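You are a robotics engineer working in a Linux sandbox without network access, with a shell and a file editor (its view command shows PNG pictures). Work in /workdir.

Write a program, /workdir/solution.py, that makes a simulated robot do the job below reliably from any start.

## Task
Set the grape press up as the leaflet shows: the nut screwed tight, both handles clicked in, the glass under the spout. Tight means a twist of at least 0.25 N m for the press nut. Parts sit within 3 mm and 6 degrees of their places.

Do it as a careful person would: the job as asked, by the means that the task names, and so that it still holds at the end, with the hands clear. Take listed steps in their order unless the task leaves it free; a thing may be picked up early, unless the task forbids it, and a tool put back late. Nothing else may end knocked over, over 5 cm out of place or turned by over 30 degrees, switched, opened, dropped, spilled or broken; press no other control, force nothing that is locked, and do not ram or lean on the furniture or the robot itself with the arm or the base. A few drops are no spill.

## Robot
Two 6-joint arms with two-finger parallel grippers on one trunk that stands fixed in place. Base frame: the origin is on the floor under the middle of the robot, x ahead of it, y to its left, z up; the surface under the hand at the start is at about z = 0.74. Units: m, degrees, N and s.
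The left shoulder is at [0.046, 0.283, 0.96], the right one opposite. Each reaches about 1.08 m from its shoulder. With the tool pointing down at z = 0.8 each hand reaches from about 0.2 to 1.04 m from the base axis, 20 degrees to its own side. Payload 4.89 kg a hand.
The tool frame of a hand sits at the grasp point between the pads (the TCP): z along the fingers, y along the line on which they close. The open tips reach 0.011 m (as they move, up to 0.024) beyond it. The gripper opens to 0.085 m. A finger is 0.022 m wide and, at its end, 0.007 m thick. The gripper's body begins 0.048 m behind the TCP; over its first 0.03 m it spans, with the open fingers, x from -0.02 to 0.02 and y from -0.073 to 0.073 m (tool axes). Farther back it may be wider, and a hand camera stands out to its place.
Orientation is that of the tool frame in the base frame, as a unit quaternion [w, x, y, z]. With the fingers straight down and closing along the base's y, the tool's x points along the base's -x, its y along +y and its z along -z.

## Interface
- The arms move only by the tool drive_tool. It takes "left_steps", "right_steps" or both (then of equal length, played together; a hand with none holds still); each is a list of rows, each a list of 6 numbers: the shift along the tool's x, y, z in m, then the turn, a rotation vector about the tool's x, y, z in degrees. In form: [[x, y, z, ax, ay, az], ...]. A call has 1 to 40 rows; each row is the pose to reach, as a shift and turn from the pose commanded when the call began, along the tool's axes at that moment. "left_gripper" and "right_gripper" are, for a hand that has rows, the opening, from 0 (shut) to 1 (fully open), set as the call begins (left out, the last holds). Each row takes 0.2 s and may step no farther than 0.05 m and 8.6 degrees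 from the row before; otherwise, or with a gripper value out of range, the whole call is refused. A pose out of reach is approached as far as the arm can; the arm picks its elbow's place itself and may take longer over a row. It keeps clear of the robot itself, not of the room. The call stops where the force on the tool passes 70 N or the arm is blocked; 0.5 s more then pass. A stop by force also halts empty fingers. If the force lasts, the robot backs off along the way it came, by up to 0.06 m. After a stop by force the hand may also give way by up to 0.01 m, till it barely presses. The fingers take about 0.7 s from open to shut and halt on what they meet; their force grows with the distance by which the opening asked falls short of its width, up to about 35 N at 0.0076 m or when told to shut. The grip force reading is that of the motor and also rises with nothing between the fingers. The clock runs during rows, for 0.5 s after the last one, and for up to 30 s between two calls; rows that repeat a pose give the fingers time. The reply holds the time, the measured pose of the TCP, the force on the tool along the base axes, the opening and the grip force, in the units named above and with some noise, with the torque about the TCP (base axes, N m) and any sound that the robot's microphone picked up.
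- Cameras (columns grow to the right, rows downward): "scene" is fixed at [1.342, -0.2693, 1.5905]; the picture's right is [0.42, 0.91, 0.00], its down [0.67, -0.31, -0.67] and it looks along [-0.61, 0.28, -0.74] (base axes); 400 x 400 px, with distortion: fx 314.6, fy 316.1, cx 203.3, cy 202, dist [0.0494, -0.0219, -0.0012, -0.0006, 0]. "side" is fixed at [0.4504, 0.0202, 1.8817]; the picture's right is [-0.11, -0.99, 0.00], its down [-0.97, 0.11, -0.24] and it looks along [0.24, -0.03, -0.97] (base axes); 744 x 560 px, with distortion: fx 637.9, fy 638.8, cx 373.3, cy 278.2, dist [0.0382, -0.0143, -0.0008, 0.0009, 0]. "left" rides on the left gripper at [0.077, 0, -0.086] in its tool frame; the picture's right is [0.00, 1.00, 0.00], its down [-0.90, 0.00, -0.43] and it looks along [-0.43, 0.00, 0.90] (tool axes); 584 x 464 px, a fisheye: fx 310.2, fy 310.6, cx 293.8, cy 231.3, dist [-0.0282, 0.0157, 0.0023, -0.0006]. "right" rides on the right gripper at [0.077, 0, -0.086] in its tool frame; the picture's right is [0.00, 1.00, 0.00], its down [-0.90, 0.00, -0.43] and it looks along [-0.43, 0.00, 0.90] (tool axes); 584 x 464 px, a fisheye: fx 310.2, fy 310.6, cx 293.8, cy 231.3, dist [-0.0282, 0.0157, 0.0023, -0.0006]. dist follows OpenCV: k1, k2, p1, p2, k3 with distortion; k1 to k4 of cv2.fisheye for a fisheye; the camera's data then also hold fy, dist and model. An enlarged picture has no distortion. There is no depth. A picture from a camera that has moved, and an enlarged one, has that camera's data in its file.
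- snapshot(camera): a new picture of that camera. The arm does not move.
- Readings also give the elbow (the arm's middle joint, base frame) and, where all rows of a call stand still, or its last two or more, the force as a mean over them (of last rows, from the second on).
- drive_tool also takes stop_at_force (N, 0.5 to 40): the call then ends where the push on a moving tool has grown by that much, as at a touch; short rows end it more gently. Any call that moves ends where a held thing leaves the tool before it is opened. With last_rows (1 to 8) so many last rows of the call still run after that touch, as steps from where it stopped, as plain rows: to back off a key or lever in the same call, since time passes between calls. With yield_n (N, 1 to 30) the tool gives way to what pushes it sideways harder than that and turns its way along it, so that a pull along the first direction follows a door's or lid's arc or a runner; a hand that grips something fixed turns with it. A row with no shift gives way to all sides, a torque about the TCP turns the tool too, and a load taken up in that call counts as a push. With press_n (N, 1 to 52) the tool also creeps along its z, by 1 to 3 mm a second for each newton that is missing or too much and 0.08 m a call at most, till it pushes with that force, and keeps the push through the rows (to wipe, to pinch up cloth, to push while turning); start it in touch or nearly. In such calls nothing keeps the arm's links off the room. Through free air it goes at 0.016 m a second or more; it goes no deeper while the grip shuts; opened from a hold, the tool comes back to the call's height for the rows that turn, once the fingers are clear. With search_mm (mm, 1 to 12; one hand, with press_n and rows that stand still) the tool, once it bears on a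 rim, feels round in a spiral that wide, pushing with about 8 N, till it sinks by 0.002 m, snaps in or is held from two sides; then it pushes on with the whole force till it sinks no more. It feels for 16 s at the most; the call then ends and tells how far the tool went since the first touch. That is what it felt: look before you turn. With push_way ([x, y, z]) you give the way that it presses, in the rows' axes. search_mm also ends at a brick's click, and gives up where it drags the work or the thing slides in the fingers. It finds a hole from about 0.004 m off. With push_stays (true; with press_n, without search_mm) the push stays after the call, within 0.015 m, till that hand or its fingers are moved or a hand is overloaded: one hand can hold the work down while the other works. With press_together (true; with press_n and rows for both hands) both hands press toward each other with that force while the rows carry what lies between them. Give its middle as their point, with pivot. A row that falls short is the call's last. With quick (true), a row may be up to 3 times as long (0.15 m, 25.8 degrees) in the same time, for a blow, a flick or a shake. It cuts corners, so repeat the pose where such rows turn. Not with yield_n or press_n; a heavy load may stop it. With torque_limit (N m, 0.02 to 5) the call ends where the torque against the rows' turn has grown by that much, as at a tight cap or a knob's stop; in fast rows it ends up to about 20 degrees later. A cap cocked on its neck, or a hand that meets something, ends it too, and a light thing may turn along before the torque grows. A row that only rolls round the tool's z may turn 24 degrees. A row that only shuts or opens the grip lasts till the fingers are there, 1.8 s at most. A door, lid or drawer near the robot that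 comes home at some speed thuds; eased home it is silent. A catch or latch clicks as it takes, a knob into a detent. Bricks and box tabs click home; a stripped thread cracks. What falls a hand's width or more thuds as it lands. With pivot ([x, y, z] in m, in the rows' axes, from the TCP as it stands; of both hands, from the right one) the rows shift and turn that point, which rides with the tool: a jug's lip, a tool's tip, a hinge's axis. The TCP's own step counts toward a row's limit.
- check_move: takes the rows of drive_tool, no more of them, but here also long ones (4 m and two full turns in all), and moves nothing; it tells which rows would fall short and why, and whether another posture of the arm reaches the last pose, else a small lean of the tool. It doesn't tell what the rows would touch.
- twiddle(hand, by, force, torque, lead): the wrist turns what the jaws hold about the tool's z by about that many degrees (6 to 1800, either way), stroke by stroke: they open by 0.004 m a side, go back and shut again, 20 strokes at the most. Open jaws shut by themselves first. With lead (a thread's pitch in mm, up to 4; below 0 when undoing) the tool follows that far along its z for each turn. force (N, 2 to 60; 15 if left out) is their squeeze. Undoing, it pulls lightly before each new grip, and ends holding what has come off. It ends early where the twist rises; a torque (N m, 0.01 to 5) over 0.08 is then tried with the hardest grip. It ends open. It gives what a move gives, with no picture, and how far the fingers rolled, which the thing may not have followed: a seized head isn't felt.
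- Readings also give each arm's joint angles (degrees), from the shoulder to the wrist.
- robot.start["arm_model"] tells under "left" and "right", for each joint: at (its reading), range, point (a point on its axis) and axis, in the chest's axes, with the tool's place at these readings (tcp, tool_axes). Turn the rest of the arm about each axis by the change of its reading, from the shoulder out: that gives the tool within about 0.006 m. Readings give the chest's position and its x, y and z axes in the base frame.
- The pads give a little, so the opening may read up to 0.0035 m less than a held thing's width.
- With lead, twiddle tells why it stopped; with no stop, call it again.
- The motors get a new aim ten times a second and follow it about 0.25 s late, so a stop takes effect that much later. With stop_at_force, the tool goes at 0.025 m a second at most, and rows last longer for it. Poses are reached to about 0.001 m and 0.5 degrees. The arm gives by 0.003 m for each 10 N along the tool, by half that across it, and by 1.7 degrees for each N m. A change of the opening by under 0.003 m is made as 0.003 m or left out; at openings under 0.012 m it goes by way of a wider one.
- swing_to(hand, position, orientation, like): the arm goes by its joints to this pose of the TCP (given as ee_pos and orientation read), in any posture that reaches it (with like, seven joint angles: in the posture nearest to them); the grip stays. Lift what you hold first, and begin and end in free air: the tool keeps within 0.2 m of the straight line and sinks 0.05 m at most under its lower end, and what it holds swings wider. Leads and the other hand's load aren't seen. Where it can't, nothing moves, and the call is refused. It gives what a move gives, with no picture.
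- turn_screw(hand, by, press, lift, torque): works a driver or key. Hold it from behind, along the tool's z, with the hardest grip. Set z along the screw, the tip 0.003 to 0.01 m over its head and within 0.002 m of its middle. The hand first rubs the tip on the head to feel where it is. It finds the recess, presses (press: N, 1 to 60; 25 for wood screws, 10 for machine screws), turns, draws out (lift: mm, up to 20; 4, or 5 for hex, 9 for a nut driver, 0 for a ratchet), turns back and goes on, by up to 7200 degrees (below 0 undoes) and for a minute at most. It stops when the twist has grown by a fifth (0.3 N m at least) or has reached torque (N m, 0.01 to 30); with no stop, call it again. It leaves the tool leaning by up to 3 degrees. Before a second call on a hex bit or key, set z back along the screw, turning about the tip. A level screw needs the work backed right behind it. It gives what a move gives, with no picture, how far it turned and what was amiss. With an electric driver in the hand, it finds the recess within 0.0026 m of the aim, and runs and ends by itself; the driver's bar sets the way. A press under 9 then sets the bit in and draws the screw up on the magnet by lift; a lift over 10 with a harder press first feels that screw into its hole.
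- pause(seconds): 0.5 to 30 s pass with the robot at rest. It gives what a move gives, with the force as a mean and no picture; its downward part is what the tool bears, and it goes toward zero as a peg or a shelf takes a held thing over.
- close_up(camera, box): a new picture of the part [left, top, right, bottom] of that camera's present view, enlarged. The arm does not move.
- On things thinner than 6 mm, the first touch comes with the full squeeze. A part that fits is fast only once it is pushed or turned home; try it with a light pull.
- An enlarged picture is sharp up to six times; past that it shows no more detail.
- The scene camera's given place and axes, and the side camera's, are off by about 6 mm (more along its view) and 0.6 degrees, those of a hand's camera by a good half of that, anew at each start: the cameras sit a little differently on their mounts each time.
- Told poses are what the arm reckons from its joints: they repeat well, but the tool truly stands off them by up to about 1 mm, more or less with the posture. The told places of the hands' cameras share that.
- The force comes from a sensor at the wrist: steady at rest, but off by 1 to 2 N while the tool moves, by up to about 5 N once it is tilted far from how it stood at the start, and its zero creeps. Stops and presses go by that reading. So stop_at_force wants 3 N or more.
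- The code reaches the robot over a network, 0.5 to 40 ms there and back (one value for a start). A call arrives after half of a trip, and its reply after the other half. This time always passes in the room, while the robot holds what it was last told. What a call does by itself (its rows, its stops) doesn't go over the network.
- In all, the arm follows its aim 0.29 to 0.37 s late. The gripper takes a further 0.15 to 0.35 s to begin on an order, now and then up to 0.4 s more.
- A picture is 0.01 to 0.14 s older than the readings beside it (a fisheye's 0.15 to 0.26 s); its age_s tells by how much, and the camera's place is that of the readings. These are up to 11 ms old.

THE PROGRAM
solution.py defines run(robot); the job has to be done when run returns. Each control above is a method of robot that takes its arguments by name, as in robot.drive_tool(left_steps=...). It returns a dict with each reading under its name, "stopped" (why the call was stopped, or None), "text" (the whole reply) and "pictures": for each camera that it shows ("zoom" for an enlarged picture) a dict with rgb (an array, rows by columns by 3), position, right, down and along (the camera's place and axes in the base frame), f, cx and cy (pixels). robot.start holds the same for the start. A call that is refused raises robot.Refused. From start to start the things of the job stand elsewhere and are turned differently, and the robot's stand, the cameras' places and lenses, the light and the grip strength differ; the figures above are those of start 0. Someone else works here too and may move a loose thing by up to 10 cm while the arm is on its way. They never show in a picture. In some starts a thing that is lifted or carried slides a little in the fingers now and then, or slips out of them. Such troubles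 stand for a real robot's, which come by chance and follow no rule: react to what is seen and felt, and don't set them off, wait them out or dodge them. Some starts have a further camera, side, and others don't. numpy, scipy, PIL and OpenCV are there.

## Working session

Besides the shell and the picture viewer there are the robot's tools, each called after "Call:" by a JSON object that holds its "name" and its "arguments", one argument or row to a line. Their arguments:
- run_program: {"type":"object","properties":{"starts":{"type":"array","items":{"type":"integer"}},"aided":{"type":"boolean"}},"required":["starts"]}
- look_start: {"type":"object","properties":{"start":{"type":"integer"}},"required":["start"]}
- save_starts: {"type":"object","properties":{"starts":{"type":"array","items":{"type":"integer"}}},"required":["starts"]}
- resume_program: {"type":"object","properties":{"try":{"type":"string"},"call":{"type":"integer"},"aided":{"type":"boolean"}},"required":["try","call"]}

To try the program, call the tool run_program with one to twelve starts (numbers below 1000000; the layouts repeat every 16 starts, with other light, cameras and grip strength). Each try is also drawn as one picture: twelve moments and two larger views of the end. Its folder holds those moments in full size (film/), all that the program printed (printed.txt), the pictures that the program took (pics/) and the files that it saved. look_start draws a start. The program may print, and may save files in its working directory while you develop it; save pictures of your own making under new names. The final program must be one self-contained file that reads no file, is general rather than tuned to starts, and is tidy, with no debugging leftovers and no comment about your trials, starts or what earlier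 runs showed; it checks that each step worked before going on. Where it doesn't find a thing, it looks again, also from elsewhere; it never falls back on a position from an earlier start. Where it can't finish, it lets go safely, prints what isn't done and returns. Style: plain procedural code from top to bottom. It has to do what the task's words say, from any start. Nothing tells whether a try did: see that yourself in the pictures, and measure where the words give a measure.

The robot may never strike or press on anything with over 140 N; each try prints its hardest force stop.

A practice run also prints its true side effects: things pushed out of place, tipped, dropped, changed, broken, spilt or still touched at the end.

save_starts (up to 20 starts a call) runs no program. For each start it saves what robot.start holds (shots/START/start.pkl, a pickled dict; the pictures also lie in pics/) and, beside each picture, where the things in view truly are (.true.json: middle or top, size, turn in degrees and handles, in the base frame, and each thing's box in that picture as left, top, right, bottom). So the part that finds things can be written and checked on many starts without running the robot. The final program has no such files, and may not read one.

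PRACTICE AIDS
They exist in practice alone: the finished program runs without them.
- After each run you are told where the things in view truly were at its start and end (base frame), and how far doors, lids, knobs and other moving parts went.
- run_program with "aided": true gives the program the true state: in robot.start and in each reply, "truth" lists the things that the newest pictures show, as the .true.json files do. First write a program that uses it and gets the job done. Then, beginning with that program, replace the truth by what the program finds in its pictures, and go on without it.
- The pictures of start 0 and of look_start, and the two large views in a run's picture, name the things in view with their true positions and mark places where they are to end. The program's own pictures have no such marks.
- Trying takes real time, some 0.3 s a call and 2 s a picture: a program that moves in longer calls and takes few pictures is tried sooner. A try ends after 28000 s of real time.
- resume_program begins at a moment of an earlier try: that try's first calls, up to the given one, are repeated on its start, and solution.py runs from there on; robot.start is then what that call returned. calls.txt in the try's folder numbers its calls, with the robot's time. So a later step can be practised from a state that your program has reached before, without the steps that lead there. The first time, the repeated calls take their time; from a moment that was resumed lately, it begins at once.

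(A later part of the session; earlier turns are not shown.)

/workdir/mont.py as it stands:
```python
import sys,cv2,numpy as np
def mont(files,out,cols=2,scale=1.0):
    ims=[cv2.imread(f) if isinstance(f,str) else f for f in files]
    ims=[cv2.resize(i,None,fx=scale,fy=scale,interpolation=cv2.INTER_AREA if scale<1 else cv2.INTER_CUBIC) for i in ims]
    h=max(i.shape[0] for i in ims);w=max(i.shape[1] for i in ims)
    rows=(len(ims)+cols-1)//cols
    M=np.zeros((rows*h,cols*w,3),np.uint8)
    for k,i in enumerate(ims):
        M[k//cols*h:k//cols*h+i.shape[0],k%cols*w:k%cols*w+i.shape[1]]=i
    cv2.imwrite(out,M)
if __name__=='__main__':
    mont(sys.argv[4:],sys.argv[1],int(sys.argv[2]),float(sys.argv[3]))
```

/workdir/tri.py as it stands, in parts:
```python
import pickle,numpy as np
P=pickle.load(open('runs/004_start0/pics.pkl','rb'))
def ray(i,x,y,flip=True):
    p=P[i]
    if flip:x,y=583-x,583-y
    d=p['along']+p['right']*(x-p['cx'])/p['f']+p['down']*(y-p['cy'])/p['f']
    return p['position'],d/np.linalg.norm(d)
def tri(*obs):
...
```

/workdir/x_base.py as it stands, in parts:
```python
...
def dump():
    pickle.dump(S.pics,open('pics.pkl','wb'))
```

View /workdir/v/a.png

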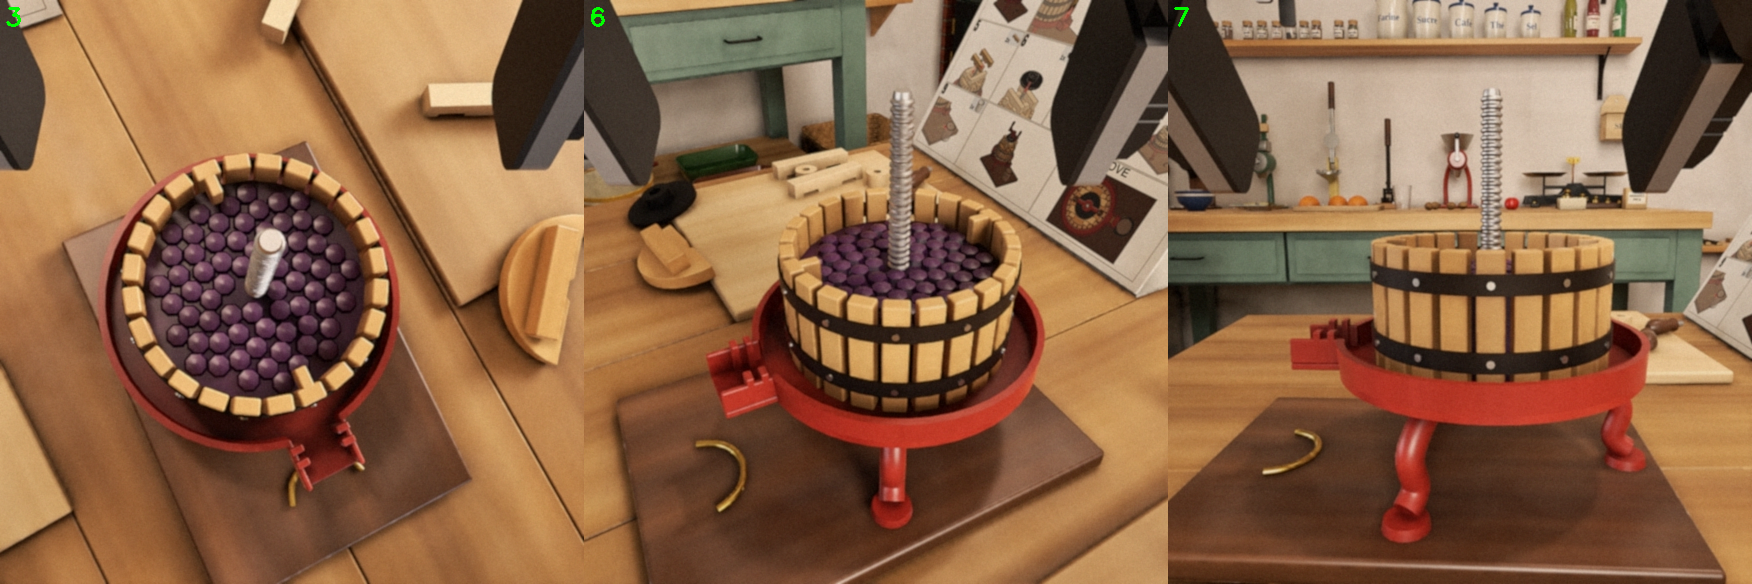

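```bash
cd /workdir; mkdir -p src; cat > src/10_head.py <<'EOF'
"""Set up the grape press as its leaflet shows.

Every part is known as a small mesh. Its pose is found by matching the mesh's edges with enlarged
pictures of the hand cameras, which are first calibrated on the press itself. Lengths are in metres,
except in the part drawings, which are in millimetres. A pose is a 4 x 4 matrix.
"""
from types import SimpleNamespace as Record

import cv2
import numpy as np
from scipy.spatial import cKDTree
from scipy.spatial.transform import Rotation

MM = 0.001
UP = np.array([0.0, 0.0, 1.0])


# ---------------------------------------------------------------- poses

def turn(vector):
    """The rotation matrix of a rotation vector in degrees."""
    return Rotation.from_rotvec(np.array(vector, float), degrees=True).as_matrix()


def turn_vector(matrix):
    return Rotation.from_matrix(matrix).as_rotvec(degrees=True)


def frame(place=(0, 0, 0), axes=None):
    pose = np.eye(4)
    pose[:3, 3] = place
    if axes is not None:
        pose[:3, :3] = axes
    return pose


def shift(x=0.0, y=0.0, z=0.0):
    return frame((x, y, z))


def spin(x=0.0, y=0.0, z=0.0):
    return frame(axes=turn((x, y, z)))


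def inverse(pose):
    return frame(-pose[:3, :3].T @ pose[:3, 3], pose[:3, :3].T)


def apply(pose, points):
    return np.asarray(points) @ pose[:3, :3].T + pose[:3, 3]


def unit(vector):
    return vector / np.maximum(np.linalg.norm(vector, axis=-1, keepdims=True), 1e-12)


def angle_between(a, b):
    return float(np.degrees(np.arccos(np.clip(unit(a) @ unit(b), -1, 1))))


def heading(vector):
    return float(np.degrees(np.arctan2(vector[1], vector[0])))


def swing(a, b):
    """The smallest rotation that takes direction a to direction b."""
    return turn(unit(np.cross(a, b)) * angle_between(a, b))


def nudged(pose, step):
    """The pose shifted by step[:3] and turned about its own origin by step[3:] (radians)."""
    return frame(pose[:3, 3] + step[:3], turn(np.degrees(step[3:])) @ pose[:3, :3])


def difference(pose, start):
    """The step that nudges start into pose."""
    return np.r_[pose[:3, 3] - start[:3, 3], np.radians(turn_vector(pose[:3, :3] @ start[:3, :3].T))]


EOF
cat > src/20_mesh.py <<'EOF'
# ---------------------------------------------------------------- meshes

def prism(outline, low, high, pose=np.eye(4)):
    """A counter-clockwise outline drawn out along z."""
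    n = len(outline)
    corners = [(x, y, z) for z in (low, high) for x, y in outline]
    faces = [list(range(n))[::-1], list(range(n, 2 * n))]
    faces += [[i, (i + 1) % n, (i + 1) % n + n, i + n] for i in range(n)]
    return apply(pose, np.array(corners) * MM), faces


def cuboid(x0, x1, y0, y1, z0, z1, pose=np.eye(4)):
    (x0, x1), (y0, y1) = sorted((x0, x1)), sorted((y0, y1))
    return prism([(x0, y0), (x1, y0), (x1, y1), (x0, y1)], z0, z1, pose)


def lathe(profile, x=0.0, y=0.0, sides=24):
    """A counter-clockwise loop of (radius, height) turned about an upright axis."""
    angles = np.arange(sides) * 2 * np.pi / sides
    corners = [(x + r * np.cos(a), y + r * np.sin(a), z) for r, z in profile for a in angles]
    faces = []
    for i in range(len(profile)):
        j = (i + 1) % len(profile)
        if profile[i][0] or profile[j][0]:
            faces += [[i * sides + k, i * sides + (k + 1) % sides, j * sides + (k + 1) % sides, j * sides + k]
                      for k in range(sides)]
    return np.array(corners) * MM, faces


def tube(inner, outer, low, high, x=0.0, y=0.0, sides=24):
    return lathe([(inner, low), (outer, low), (outer, high), (inner, high)], x, y, sides)


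def mesh(*solids, clear=False):
    """The edges (with the normals of their two faces) and triangles of some solids."""
    ends, normals, triangles = [], [], []
    for corners, faces in solids:
        beside = {}
        for face in faces:
            loop = corners[face]
            after = np.roll(loop, -1, 0)
            normal = unit(np.cross(loop, after).sum(0))
            for a, b in zip(face, face[1:] + face[:1]):
                beside.setdefault((min(a, b), max(a, b)), []).append(normal)
            if len(face) == 4:
                triangles += [loop[[0, 1, 2]], loop[[0, 2, 3]]]
            else:
                triangles += [np.array([loop.mean(0), a, b]) for a, b in zip(loop, after)]
        for pair, both in beside.items():
            if len(both) == 2:
                ends.append(corners[list(pair)])
                normals.append(both)
    ends, normals, triangles = np.array(ends), np.array(normals), np.array(triangles)
    area = np.linalg.norm(np.cross(triangles[:, 1] - triangles[:, 0], triangles[:, 2] - triangles[:, 0]), axis=1)
    return Record(ends=ends, normals=normals, crease=(normals[:, 0] * normals[:, 1]).sum(1) < 0.6,
                  triangles=triangles[area > 1e-9], clear=clear)


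EOF
cat > src/40_fit.py <<'EOF'
# ---------------------------------------------------------------- matching meshes with pictures

def make_view(picture, tool):
    """An enlarged picture with its camera, the tool's pose and its sharp colour gradients."""
    rgb = picture["rgb"].astype(np.float32)
    sharp = cv2.GaussianBlur(rgb, (0, 0), 0.9) - cv2.GaussianBlur(rgb, (0, 0), 3.5)
    dx = cv2.Sobel(sharp, cv2.CV_32F, 1, 0, scale=1 / 8)
    dy = cv2.Sobel(sharp, cv2.CV_32F, 0, 1, scale=1 / 8)
    grain = float(np.percentile(np.sqrt((dx ** 2 + dy ** 2).sum(2))[::3, ::3], 35))
    axes = Rotation.from_matrix(np.array([picture["right"], picture["down"], picture["along"]]).T).as_matrix()
    return Record(rgb=rgb, dx=dx, dy=dy, floor=0.35 + 1.6 * grain, camera=frame(picture["position"], axes),
                  f=picture["f"], centre=np.array([picture["cx"], picture["cy"]]), tool=tool,
                  screens=np.zeros((0, 3, 3)))


def project(view, points):
    local = apply(inverse(view.camera), points)
    return local[..., :2] / np.maximum(local[..., 2:], 1e-3) * view.f + view.centre


def rays(view, pixels):
    flat = (np.asarray(pixels, float) - view.centre) / view.f
    return np.concatenate([flat, np.ones(flat.shape[:-1] + (1,))], -1) @ view.camera[:3, :3].T


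def on_level(view, pixels, height):
    """Where the rays through these pixels meet a level plane."""
    way, eye = rays(view, pixels), view.camera[:3, 3]
    return eye + way * (height - eye[2]) / np.minimum(way[..., 2:], -1e-3)


def in_picture(view, pixels, margin=3):
    size = np.array(view.rgb.shape[1::-1])
    return ((pixels > margin) & (pixels < size - 1 - margin)).all(-1)


def hidden(eye, points, triangles, slack=0.7 * MM):
    """Which points lie behind one of the triangles, seen from the eye."""
    triangles = triangles - eye
    a, b, c = triangles[:, 0], triangles[:, 1], triangles[:, 2]
    volume = (a * np.cross(b, c)).sum(1)
    front = volume < -1e-12
    if not front.any() or not len(points):
        return np.zeros(len(points), bool)
    way = (points - eye).astype(np.float32)
    u, v, w = (way @ (np.cross(p[front], q[front]) / volume[front, None]).T.astype(np.float32)
               for p, q in ((b, c), (c, a), (a, b)))
    limit = 1 + slack / np.linalg.norm(way, axis=1, keepdims=True)
    return ((np.minimum(np.minimum(u, v), w) >= 0) & (u + v + w > limit)).any(1)


def edge_points(view, model, pose, count):
    """Evenly spread points on the model's visible edges, and their directions, in the model's frame."""
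    eye = apply(inverse(pose), view.camera[:3, 3])
    sight = unit(eye - model.ends.mean(1))
    facing = (model.normals * sight[:, None]).sum(2) > 0
    shown = (facing[:, 0] != facing[:, 1]) | (model.crease & (facing[:, 0] | model.clear))
    ends = model.ends[shown]
    pixels = project(view, apply(pose, ends))
    lengths = np.minimum(np.linalg.norm(pixels[:, 1] - pixels[:, 0], axis=1), 1000) + 1e-6
    total = np.cumsum(lengths)
    count = int(min(count, total[-1] / 2.5)) + 1
    marks = (np.arange(count) + 0.5) * total[-1] / count
    which = np.searchsorted(total, marks)
    along = ends[which, 1] - ends[which, 0]
    points = ends[which, 1] - along * ((total[which] - marks) / lengths[which])[:, None]
    keep = in_picture(view, project(view, apply(pose, points)))
    if not model.clear:
        keep[keep] = ~hidden(eye, points[keep], model.triangles)
    keep[keep] = ~hidden(view.camera[:3, 3], apply(pose, points[keep]), view.screens)
    return points[keep], unit(along[keep])


def edge_search(view, pose, points, directions, reach):
    """The picture's edges across each point: their offsets in pixels and strengths from 0 to 1."""
    pixels = project(view, apply(pose, points))
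    tangent = unit(project(view, apply(pose, points + directions * 1e-4)) - pixels)
    normal = tangent[:, ::-1] * (1, -1)
    steps = np.arange(-reach - 1, reach + 2)
    line = pixels[:, None] + steps[None, :, None] * normal[:, None]
    dx = dy = 0
    for slide in (-2.2, 0, 2.2):
        at = (line + slide * tangent[:, None]).astype(np.float32)
        dx = dx + cv2.remap(view.dx, at, None, cv2.INTER_LINEAR) / 3
        dy = dy + cv2.remap(view.dy, at, None, cv2.INTER_LINEAR) / 3
    nx, ny = normal.T.astype(np.float32)[:, :, None, None]
    across = np.sqrt(((dx * nx + dy * ny) ** 2).sum(2))
    askew = np.sqrt(((dx * ny - dy * nx) ** 2).sum(2))
    before, middle, after = across[:, :-2], across[:, 1:-1], across[:, 2:]
    around = cv2.dilate(across, np.ones((1, 9), np.uint8))[:, 1:-1]
    peak = (middle >= before) & (middle > after) & (middle > 0.25 * around)
    offsets = steps[1:-1] + np.clip(0.5 * (before - after) / np.minimum(before + after - 2 * middle, -1e-6), -0.5, 0.5)
    clean = np.maximum(middle - 1.5 * askew[:, 1:-1], 0)
    strength = peak * clean ** 2 / (clean ** 2 + view.floor ** 2) * np.sqrt(middle / (around + 1e-6))
    return pixels, normal, offsets, strength


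def edge_pull(view, pose, points, found, blur):
    """How far, how surely and by what motion each point is drawn to the edges found near it."""
    pixels, normal, offsets, strength = found
    world = apply(pose, points)
    gap = offsets - ((project(view, world) - pixels) * normal).sum(1)[:, None]
    share = strength * np.exp(-0.5 * (gap / blur) ** 2)
    total = share.sum(1)
    local = apply(inverse(view.camera), world)
    slope = np.c_[normal, -(normal * local[:, :2]).sum(1) / local[:, 2]] * view.f / local[:, 2:]
    push = slope @ view.camera[:3, :3].T
    by_pose = np.c_[push, np.cross(world - pose[:3, 3], push)]
    by_camera = -np.c_[slope, np.cross(local, slope)]
    return (share * gap).sum(1) / (total + 1e-9), total / (total + 0.25), by_pose, by_camera


def blur_stages(views, pose, reach):
    """Ever smaller blurs (in pixels), beginning with one that bridges an error of reach."""
    scale = np.mean([view.f / np.linalg.norm(view.camera[:3, 3] - pose[:3, 3]) for view in views])
    first = max(reach * scale * 0.6, 1.5)
    return np.geomspace(first, 1.0, int(np.ceil(np.log(first) / np.log(1.9))) + 1)


def fit_pose(views, model, start, reach, spread=(20, 20, 20, 30, 30, 30), count=260):
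    """The pose near start at which the model's edges lie on those of the views.

    spread tells how far start may be off along and about the frame's axes, in mm and degrees.
    """
    stiffness = 1 / np.r_[np.array(spread[:3]) * MM, np.radians(spread[3:])] ** 2
    pose = start
    for blur in blur_stages(views, start, reach):
        seen = []
        for view in views:
            points, directions = edge_points(view, model, pose, count)
            if len(points) > 5:
                seen.append((view, points, edge_search(view, pose, points, directions, int(2.5 * blur) + 3)))
        for _ in range(6):
            matrix, side = np.diag(stiffness), -stiffness * difference(pose, start)
            for view, points, found in seen:
                gap, weight, by_pose, _ = edge_pull(view, pose, points, found, blur)
                weighted = by_pose.T * weight * 40 / (count * blur ** 2)
                matrix, side = matrix + weighted @ by_pose, side + weighted @ gap
            pose = nudged(pose, 1.3 * np.linalg.solve(matrix, side))
    return pose


def support(views, model, pose, count=300, slack=1.3):
    """The share of the model's visible edges that the views bear out."""
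    marks = []
    for view in views:
        points, directions = edge_points(view, model, pose, count)
        if len(points) > 5:
            _, _, offsets, strength = edge_search(view, pose, points, directions, 5)
            marks.append((strength * np.exp(-0.5 * (offsets / slack) ** 2)).max(1))
    marks = np.concatenate(marks + [np.zeros(0)])
    return float(marks.sum() / max(len(marks), 40))


EOF
cat > dev.py <<'EOF'
import glob,pickle,sys,time
for f in sorted(glob.glob('/workdir/src/*.py')): exec(compile(open(f).read(),f,'exec'))
from mont import mont
def overlay(view,items,flip=True,label='',count=900,scale=1):
    im=cv2.cvtColor(np.clip(view.rgb,0,255).astype(np.uint8),cv2.COLOR_RGB2BGR)
    if scale!=1: im=cv2.resize(im,None,fx=scale,fy=scale,interpolation=cv2.INTER_CUBIC if scale>1 else cv2.INTER_AREA)
    cols=[(0,255,0),(255,0,0),(255,0,255),(255,255,0),(0,0,255),(0,255,255)]
    for k,(m,pose) in enumerate(items):
        try: pts,d=edge_points(view,m,pose,count)
        except Exception as e: continue
        for u in (project(view,apply(pose,pts))+0.5)*scale-0.5:
            x,y=int(round(u[0])),int(round(u[1])); im[y:y+1,x:x+1]=cols[k%6]
            if scale>=1: im[y:y+2,x:x+2]=cols[k%6]
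    if flip: im=im[::-1,::-1].copy()
    cv2.putText(im,label,(5,20),0,0.6,(0,255,0),2)
    return im
def show(pose): return '%s yaw %.2f tilt %.2f'%(np.round(pose[:3,3]*1000,1),heading(pose[:3,0]),angle_between(pose[:3,2],UP))
EOF
cat > meas.py <<'EOF'
from dev import *
P=pickle.load(open('runs/004_start0/pics.pkl','rb'))
V=[make_view(p,frame(*p['tool'])) for p in P]
for v,p in zip(V,P): v.hand=p['hand']; v.told=v.camera.copy(); v.name=p['name']
def setcal(cal):
    for v in V: v.camera=v.told@cal[v.hand]
def parfit(views,build,par,free,pose,blurs,cal=None,count=900,spread=(20,20,20,30,30,30)):
    """fit pose, parameters and optionally the cameras"""
    par=dict(par);start=pose;hands=['left','right']
    for blur in blurs:
        m=build(**par); mid=m.ends.reshape(-1,3)
        dms=[(build(**{**par,k:par[k]+0.01}).ends-m.ends)/0.01 for k in free]
        seen=[]
        for v in views:
            pts,dirs=edge_points(v,m,pose,count)
            if len(pts)<5: continue
            a=m.ends[:,0];b=m.ends[:,1]-a;L=(b*b).sum(1)+1e-18
            t=np.clip(((pts[:,None]-a)*b).sum(2)/L,0,1); d=np.linalg.norm(a+t[...,None]*b-pts[:,None],axis=2)-1e-6*np.abs(dirs@unit(b).T)
            e=d.argmin(1);t=t[np.arange(len(e)),e][:,None]
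            D=np.array([dm[e,0]*(1-t)+dm[e,1]*t for dm in dms]).reshape(len(free),len(e),3)
            seen.append((v,pts,D,edge_search(v,pose,pts,dirs,int(2.5*blur)+3)))
        dp=np.zeros(len(free)); n=18+len(free)
        for it in range(8):
            st=np.r_[1/np.r_[np.array(spread[:3])*MM,np.radians(spread[3:])]**2,np.tile(np.r_[[1/0.005**2]*3,[1/0.01**2]*3],2)*(1 if cal else 1e12),np.ones(len(free))/4]
            A=np.diag(st);g=np.zeros(n);g[:6]=-st[:6]*difference(pose,start)
            for v,pts,D,found in seen:
                gap,w,bp,bc=edge_pull(v,pose,pts+np.tensordot(dp,D,1),found,blur)
                J=np.zeros((len(gap),n));J[:,:6]=bp;o=6+6*hands.index(v.hand);J[:,o:o+6]=bc
                J[:,18:]=((D@pose[:3,:3].T)*bp[:,:3]).sum(2).T
                W=J.T*w/blur**2*0.2;A+=W@J;g+=W@gap
            s=np.linalg.solve(A,g);pose=nudged(pose,s[:6]);dp+=s[18:]
            if cal:
                for i,h in enumerate(hands): cal[h]=cal[h]@nudged(np.eye(4),s[6+6*i:12+6*i])
                setcal(cal)
        for k,d in zip(free,dp): par[k]+=d
    print({k:round(float(v),2) for k,v in par.items()}); print(show(pose),'support %.2f'%support(views,build(**par),pose))
    return par,pose
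EOF
cat > m1.py <<'EOF'
from meas import *
def press(bx0=-95,bx1=175,by=95,bz=14,ri=60,ro=68,sw=7,top=146,tr=90,tri=86,tz0=75,tz1=92,sx=118,sy=17,sw2=3,sz0=75,sz1=92,sf=78,p0=92,p1=96,p2=100,p3=104,py=10,pz=97,spr=6,spz=225,rib=50,rw=2.5,h0=130,h1=140,h2=88,h3=98,hr=69.5,gz=125):
    s=[cuboid(bx0,bx1,-by,by,0,bz)]
    s+=[cuboid(ri,ro,-sw,sw,sf,top,spin(z=15*k)) for k in range(24)]
    s+=[cuboid(rib,ri,-rw,rw,gz,top,spin(z=180*k)) for k in range(2)]
    s+=[lathe([(0,tz0),(tr,tz0),(tr,tz1),(tri,tz1),(tri,sf),(0,sf)],sides=48),tube(0,spr,gz,spz,sides=16),tube(0,ri+1,sf,gz)]
    s+=[tube(ro,hr,h0,h1,sides=48),tube(ro,hr,h2,h3,sides=48)]
    s+=[prism([(-sy,sz0),(sy,sz0),(sy,sz1),(sy-sw2,sz1),(sy-sw2,sf),(-sy+sw2,sf),(-sy+sw2,sz1),(-sy,sz1)],88,sx,frame(axes=[[0,0,1],[1,0,0],[0,1,0]]))]
    s+=[cuboid(a,b,k*py,k*sy,sf,pz) for a,b in((p0,p1),(p2,p3)) for k in(1,-1)]
    return mesh(*s)
import inspect
def defaults(f): return {k:float(v.default) for k,v in inspect.signature(f).parameters.items()}
if __name__=='__main__':
    par=defaults(press)
    pose=frame([0.666,-0.011,0.74],turn((0,0,177)))@shift(-0.04)
    cal={'left':np.eye(4),'right':np.eye(4)}
    vs=[v for v in V if v.name=='press']
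    par,pose=parfit(vs,press,par,['top','tr','tz1','tz0','bz','ro','ri','spz'],pose,[8,6,4,3,2],cal,2000,spread=(5,5,.01,.01,.01,3))
    for h in cal: print(h,np.round(difference(cal[h],np.eye(4))*[1e3,1e3,1e3,57.3,57.3,57.3],2))
    m=press(**par)
    mont([overlay(V[i],[(m,pose)],count=3000) for i in (3,6,7)],'v/a.png',3)
    pickle.dump((par,pose,cal),open('m1.pkl','wb'))
EOF
time python3 m1.py
```

```text
{'bx0': -95.0, 'bx1': 175.0, 'by': 95.0, 'bz': 10.08, 'ri': 59.98, 'ro': 68.44, 'sw': 7.0, 'top': 147.09, 'tr': 85.28, 'tri': 86.0, 'tz0': 68.66, 'tz1': 90.32, 'sx': 118.0, 'sy': 17.0, 'sw2': 3.0, 'sz0': 75.0, 'sz1': 92.0, 'sf': 78.0, 'p0': 92.0, 'p1': 96.0, 'p2': 100.0, 'p3': 104.0, 'py': 10.0, 'pz': 97.0, 'spr': 6.0, 'spz': 227.13, 'rib': 50.0, 'rw': 2.5, 'h0': 130.0, 'h1': 140.0, 'h2': 88.0, 'h3': 98.0, 'hr': 69.5, 'gz': 125.0}
[702.8 -13.  740. ] yaw 176.88 tilt 0.00 support 0.53
left [ 1.32 -2.4  -2.69 -0.13  0.12  0.15]
right [-3.440e+00 -9.500e-01 -1.408e+01  1.000e-02 -2.600e-01  3.000e-02]
real	0m14.505s
user	0m22.294s
sys	0m2.057s
```

View /workdir/v/a.png

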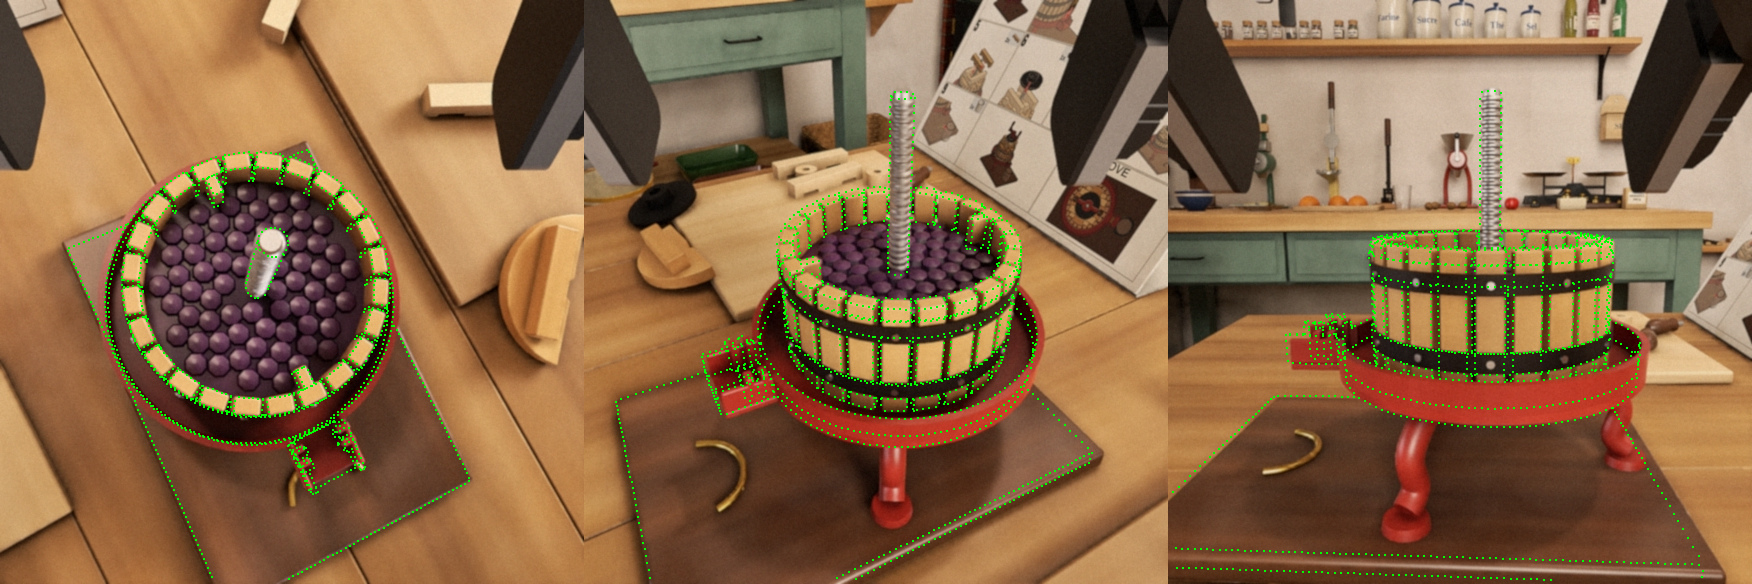

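```bash
cd /workdir; cat > ba.py <<'EOF'
from meas import *
from scipy.optimize import least_squares
sift=cv2.SIFT_create(3000,contrastThreshold=0.01)
F=[sift.detectAndCompute(cv2.cvtColor(p['rgb'],cv2.COLOR_RGB2GRAY),None) for p in P]
M=[]
bf=cv2.BFMatcher()
for i in range(len(V)):
    for j in range(i+1,len(V)):
        if angle_between(V[i].camera[:3,2],V[j].camera[:3,2])>55 or F[i][1] is None or F[j][1] is None or len(F[j][1])<3: continue
        if np.linalg.norm(V[i].camera[:3,3]-V[j].camera[:3,3])>0.35: continue
        ms=[a for a,b in bf.knnMatch(F[i][1],F[j][1],k=2) if a.distance<0.7*b.distance]
        if len(ms)<3: continue
        a=np.array([F[i][0][m.queryIdx].pt for m in ms])-0.25;b=np.array([F[j][0][m.trainIdx].pt for m in ms])-0.25
        M.append((i,j,a,b))
def res(x,M):
    cal={'left':nudged(np.eye(4),x[:6]),'right':nudged(np.eye(4),x[6:12])};setcal(cal)
    out=[]
    for i,j,a,b in M:
        ra,rb=unit(rays(V[i],a)),unit(rays(V[j],b));t=unit(V[j].camera[:3,3]-V[i].camera[:3,3])
        e=(np.cross(ra,rb)@t)/np.sqrt(np.linalg.norm(np.cross(t,ra),axis=1)**2+np.linalg.norm(np.cross(t,rb),axis=1)**2)
        out.append(e*1000)
    return out
x=np.zeros(12)
for gate,sc in((25,5),(8,2),(4,1)):
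    r=res(x,M);M2=[(i,j,a[abs(e)<gate],b[abs(e)<gate]) for (i,j,a,b),e in zip(M,r) if (abs(e)<gate).sum()>=4]
    w=[min(1,np.sqrt(15/len(m[2]))) for m in M2]
    s=least_squares(lambda x:np.concatenate([e*k for e,k in zip(res(x,M2),w)]),x,loss='cauchy',f_scale=sc,x_scale=0.001);x=s.x
    print(len(M2),len(s.fun),np.median(abs(s.fun)),np.round(x.reshape(2,6)*[1e3,1e3,1e3,57.3,57.3,57.3],2))
print(np.round(np.sqrt(np.diag(np.linalg.inv(s.jac.T@s.jac))).reshape(2,6)*[1e3,1e3,1e3,57.3,57.3,57.3],2))
cal={'left':nudged(np.eye(4),x[:6]),'right':nudged(np.eye(4),x[6:12])}
pickle.dump(cal,open('cal0.pkl','wb'))
for h in('left','right'):
    d=np.array([difference(inverse(v.tool)@v.told,np.eye(4)) for v in V if v.hand==h]);print(h,d.mean(0)*[1e3,1e3,1e3,57.3,57.3,57.3],d.std(0)*[1e3,1e3,1e3,57.3,57.3,57.3])
EOF
time python3 ba.py
```

```text
207 4613 0.5380784688914747 [[ 1.7  -3.17 10.09 -0.08 -0.03  0.35]
 [-2.3  -0.82  0.2   0.27 -0.37  0.12]]
145 3755 0.3011598794399907 [[ 2.08 -3.1  10.87 -0.06 -0.07  0.3 ]
 [-3.81 -1.82 -0.45  0.13 -0.17  0.13]]
120 3406 0.21832824667686015 [[ 1.920e+00 -2.700e+00  1.104e+01 -0.000e+00 -5.000e-02  2.600e-01]
 [-4.030e+00 -2.690e+00 -3.000e-02 -1.000e-02 -1.300e-01  1.200e-01]]
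[[0.17 0.19 0.27 0.03 0.03 0.03]
 [0.14 0.19 0.28 0.03 0.02 0.03]]
left [ 76.79194298  -0.13441214 -85.09208907 -19.96017185 -20.00893033
  88.37122142] [0.43108314 0.36970615 0.16316765 0.05679092 0.06220039 0.0498979 ]
right [ 7.65104881e+01 -6.78915562e-02 -8.51089962e+01 -1.99755458e+01
 -1.99967800e+01  8.83775733e+01] [0.62769905 0.84552636 0.28262683 0.07805435 0.07833626 0.04525602]
real	0m15.636s
user	0m23.088s
sys	0m1.447s
```

```bash
cd /workdir; cat > m2.py <<'EOF'
from m1 import *
cal=pickle.load(open('cal0.pkl','rb'));setcal(cal)
par=defaults(press);par.update(bx0=-100,bx1=170,bz=14,ri=58,ro=66,top=146,tr=88,tri=84,tz0=75,tz1=94,hr=67.5,sx=116,sy=17,sz0=77,sz1=94,sf=80,p0=90,p1=94,p2=98,p3=102,pz=99,h2=92,h3=102)
pose=frame([0.666,-0.011,0.74],turn((0,0,177)))@shift(-0.035)
vs=[v for v in V if v.name=='press']
sp=(5,5,.01,.01,.01,3)
par,pose=parfit(vs,press,par,['top','tr','tz1','tz0','bz','ro','ri','spz','bx0','bx1','by'],pose,[5,4,3,2],None,2000,spread=sp)
par,pose=parfit(vs+[v for v in V if v.name=='spout'],press,par,list(par),pose,[4,3,2,1.5],None,1500,spread=sp)
m=press(**par)
mont([overlay(V[i],[(m,pose)],count=2500) for i in (36,41,7,8,11,13)],'v/a.png',3)
pickle.dump((par,pose,cal),open('m1.pkl','wb'))
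EOF
time python3 m2.py
```

```text
{'bx0': -98.89, 'bx1': 168.74, 'by': 93.32, 'bz': 11.17, 'ri': 57.82, 'ro': 66.03, 'sw': 7.0, 'top': 144.11, 'tr': 82.73, 'tri': 84.0, 'tz0': 70.12, 'tz1': 90.24, 'sx': 116.0, 'sy': 17.0, 'sw2': 3.0, 'sz0': 77.0, 'sz1': 94.0, 'sf': 80.0, 'p0': 90.0, 'p1': 94.0, 'p2': 98.0, 'p3': 102.0, 'py': 10.0, 'pz': 99.0, 'spr': 6.0, 'spz': 221.13, 'rib': 50.0, 'rw': 2.5, 'h0': 130.0, 'h1': 140.0, 'h2': 92.0, 'h3': 102.0, 'hr': 67.5, 'gz': 125.0}
[701.9 -13.1 740. ] yaw 176.81 tilt 0.00 support 0.49
{'bx0': -98.89, 'bx1': 168.72, 'by': 93.15, 'bz': 11.49, 'ri': 57.9, 'ro': 65.72, 'sw': 6.44, 'top': 144.06, 'tr': 82.59, 'tri': 82.57, 'tz0': 70.43, 'tz1': 90.28, 'sx': 111.66, 'sy': 17.42, 'sw2': 0.9, 'sz0': 75.57, 'sz1': 90.73, 'sf': 76.44, 'p0': 90.15, 'p1': 93.92, 'p2': 98.0, 'p3': 98.1, 'py': 10.59, 'pz': 98.04, 'spr': 5.64, 'spz': 221.49, 'rib': 48.01, 'rw': 2.81, 'h0': 124.1, 'h1': 134.34, 'h2': 87.82, 'h3': 98.27, 'hr': 66.67, 'gz': 124.19}
[701.9 -13.1 740. ] yaw 176.78 tilt 0.00 support 0.56
real	0m27.888s
user	0m41.454s
sys	0m1.696s
```

View /workdir/v/a.png

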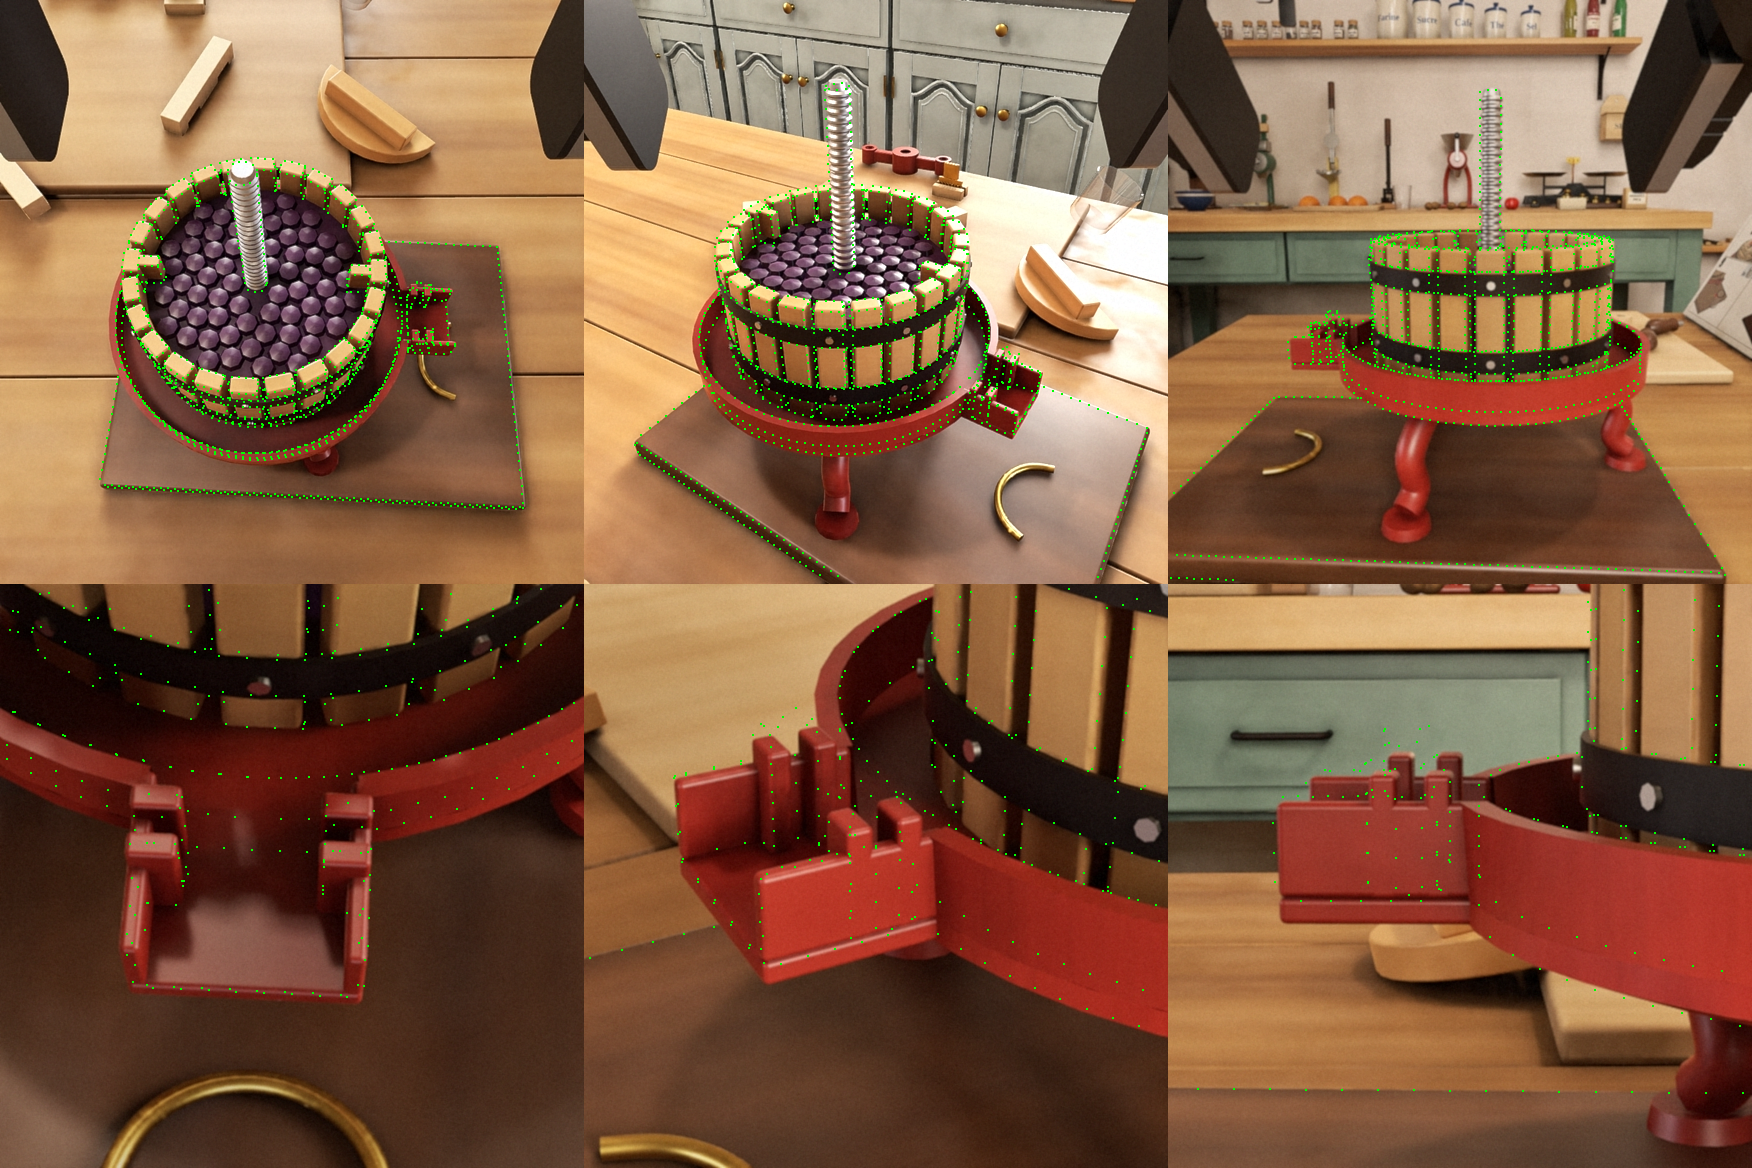

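```bash
cd /workdir; cat > m3.py <<'EOF'
from m1 import *
par,pose,cal=pickle.load(open('m1.pkl','rb'));setcal(cal)
def tri(*obs):
    A=np.zeros((3,3));b=np.zeros(3);rs=[]
    for i,x,y in obs:
        c=V[i].camera[:3,3];d=unit(rays(V[i],[583-x,583-y]));M=np.eye(3)-np.outer(d,d);A+=M;b+=M@c;rs.append((c,d))
    X=np.linalg.solve(A,b)
    return X,[float(round(1000*np.linalg.norm(np.cross(X-c,d)),1)) for c,d in rs]
def sh(n,*obs):
    X,e=tri(*obs);print(n,np.round(apply(inverse(pose),X)*1000,1),e)
if __name__=='__main__':
    sh('wall front top R',(8,366,380),(9,968-584,278),(10,1286-1168,293),(11,176,880-584),(13,1279-1168,803-584))
    sh('front bottom R',(8,362,417),(9,965-584,386),(10,1293-1168,381),(11,183,982-584),(13,1281-1168,921-584))
    sh('post fr top centre',(8,345,267),(9,945-584,205),(10,1392-1168,261),(11,264,820-584),(12,930-584,902-584),(13,1385-1168,775-584))
    sh('post rr top centre',(8,348,218),(9,946-584,185),(10,1447-1168,263),(11,314,808-584),(12,932-584,849-584),(13,1440-1168,773-584))
    sh('post fl top centre',(8,152,260),(9,754-584,201),(10,1407-1168,135),(11,187,745-584),(12,742-584,892-584),(13,1402-1168,756-584))
    sh('arc end',(10,1258-1168,410),(11,15,1148-584),(12,975-584,1068-584))
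    sh('tray corner top',(10,1493-1168,298),(11,360,828-584),(13,1480-1168,801-584))
    for i,x,y in ((8,245,498),(8,112,580),(8,378,580),(12,695-584,1054-584),(12,972-584,1068-584),(41,997-584,500),(41,1053-584,468),(41,1020-584,538)):
        print('arc',np.round(apply(inverse(pose),on_level(V[i],[583-x,583-y],0.7535))*1000,1))
    def spout(sx=111.5,sy=17.5,sw2=3,sz0=72,sz1=90,sf=75.5,p0=85.5,p1=89.5,p2=93.5,p3=97.5,py=10.5,pz=95,tr=87,tri=82.5,tz0=70,tz1=90,tb=85):
        s=[prism([(-sy,sz0),(sy,sz0),(sy,sz1),(sy-sw2,sz1),(sy-sw2,sf),(-sy+sw2,sf),(-sy+sw2,sz1),(-sy,sz1)],83,sx,frame(axes=[[0,0,1],[1,0,0],[0,1,0]]))]
        s+=[cuboid(a,b,k*py,k*sy,sf,pz) for a,b in((p0,p1),(p2,p3)) for k in(1,-1)]
        return mesh(*s)
    vs=[v for v in V if v.name=='spout']
    p,q=parfit(vs,spout,defaults(spout),['sx','sy','sw2','sz0','sz1','sf','p0','p1','p2','p3','py','pz'],pose,[6,4,3,2,1.5],None,900,spread=(.01,.3,.01,.01,.01,.01))
    m=spout(**p)
    def tray(tr=87,tri=82.5,tz0=70,tz1=90,tb=85,sf=76,g=125): return mesh(lathe([(0,tz0),(tb,tz0),(tr,tz1),(tri,tz1),(tri-1,sf),(0,sf)],sides=48),tube(0,66,76,144))
    p2,q2=parfit([v for v in V if v.name=='press'],tray,defaults(tray),['tr','tri','tz0','tz1','tb'],pose,[2,1.5,1.2],None,900,spread=(.01,.01,.01,.01,.01,.01))
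    mont([overlay(V[i],[(m,q)],count=900) for i in (8,11,12,13)]+[overlay(V[i],[(tray(**p2),q2)],count=900) for i in (36,7)],'v/a.png',3,0.8)
EOF
time python3 m3.py
```

```text
wall front top R [111.2  16.9  90. ] [0.8, 0.6, 0.6, 0.5, 0.4]
front bottom R [111.   17.3  72.6] [0.2, 0.2, 0.3, 0.4, 0.1]
post fr top centre [96.  13.5 94. ] [0.1, 0.4, 0.6, 0.4, 0.8, 0.6]
post rr top centre [88.1 13.5 93.9] [0.3, 0.1, 0.5, 0.3, 0.8, 0.5]
post fl top centre [ 96.1 -14.6  93.9] [0.2, 0.4, 0.7, 0.2, 1.0, 0.7]
arc end [126.9  18.6  56.9] [11.0, 11.9, 6.2]
tray corner top [81.5 15.3 89.8] [0.5, 0.2, 0.3]
arc [106.4  -2.   13.5]
arc [123.3 -25.6  13.5]
arc [120.9  23.4  13.5]
arc [128.9 -26.3  13.5]
arc [128.5  26.2  13.5]
arc [108.8 -10.   13.5]
arc [127.9  28.5  13.5]
arc [128.2 -24.8  13.5]
{'sx': 111.49, 'sy': 17.72, 'sw2': 2.22, 'sz0': 72.63, 'sz1': 89.21, 'sf': 75.72, 'p0': 86.17, 'p1': 90.16, 'p2': 94.14, 'p3': 98.0, 'py': 10.65, 'pz': 93.38, 'tr': 87.0, 'tri': 82.5, 'tz0': 70.0, 'tz1': 90.0, 'tb': 85.0}
[701.9 -12.4 740. ] yaw 176.78 tilt 0.00 support 0.44
{'tr': 86.88, 'tri': 82.81, 'tz0': 72.53, 'tz1': 90.94, 'tb': 85.8, 'sf': 76.0, 'g': 125.0}
[701.9 -13.1 740. ] yaw 176.78 tilt 0.01 support 0.58
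real	0m4.015s
user	0m5.048s
sys	0m0.797s
```

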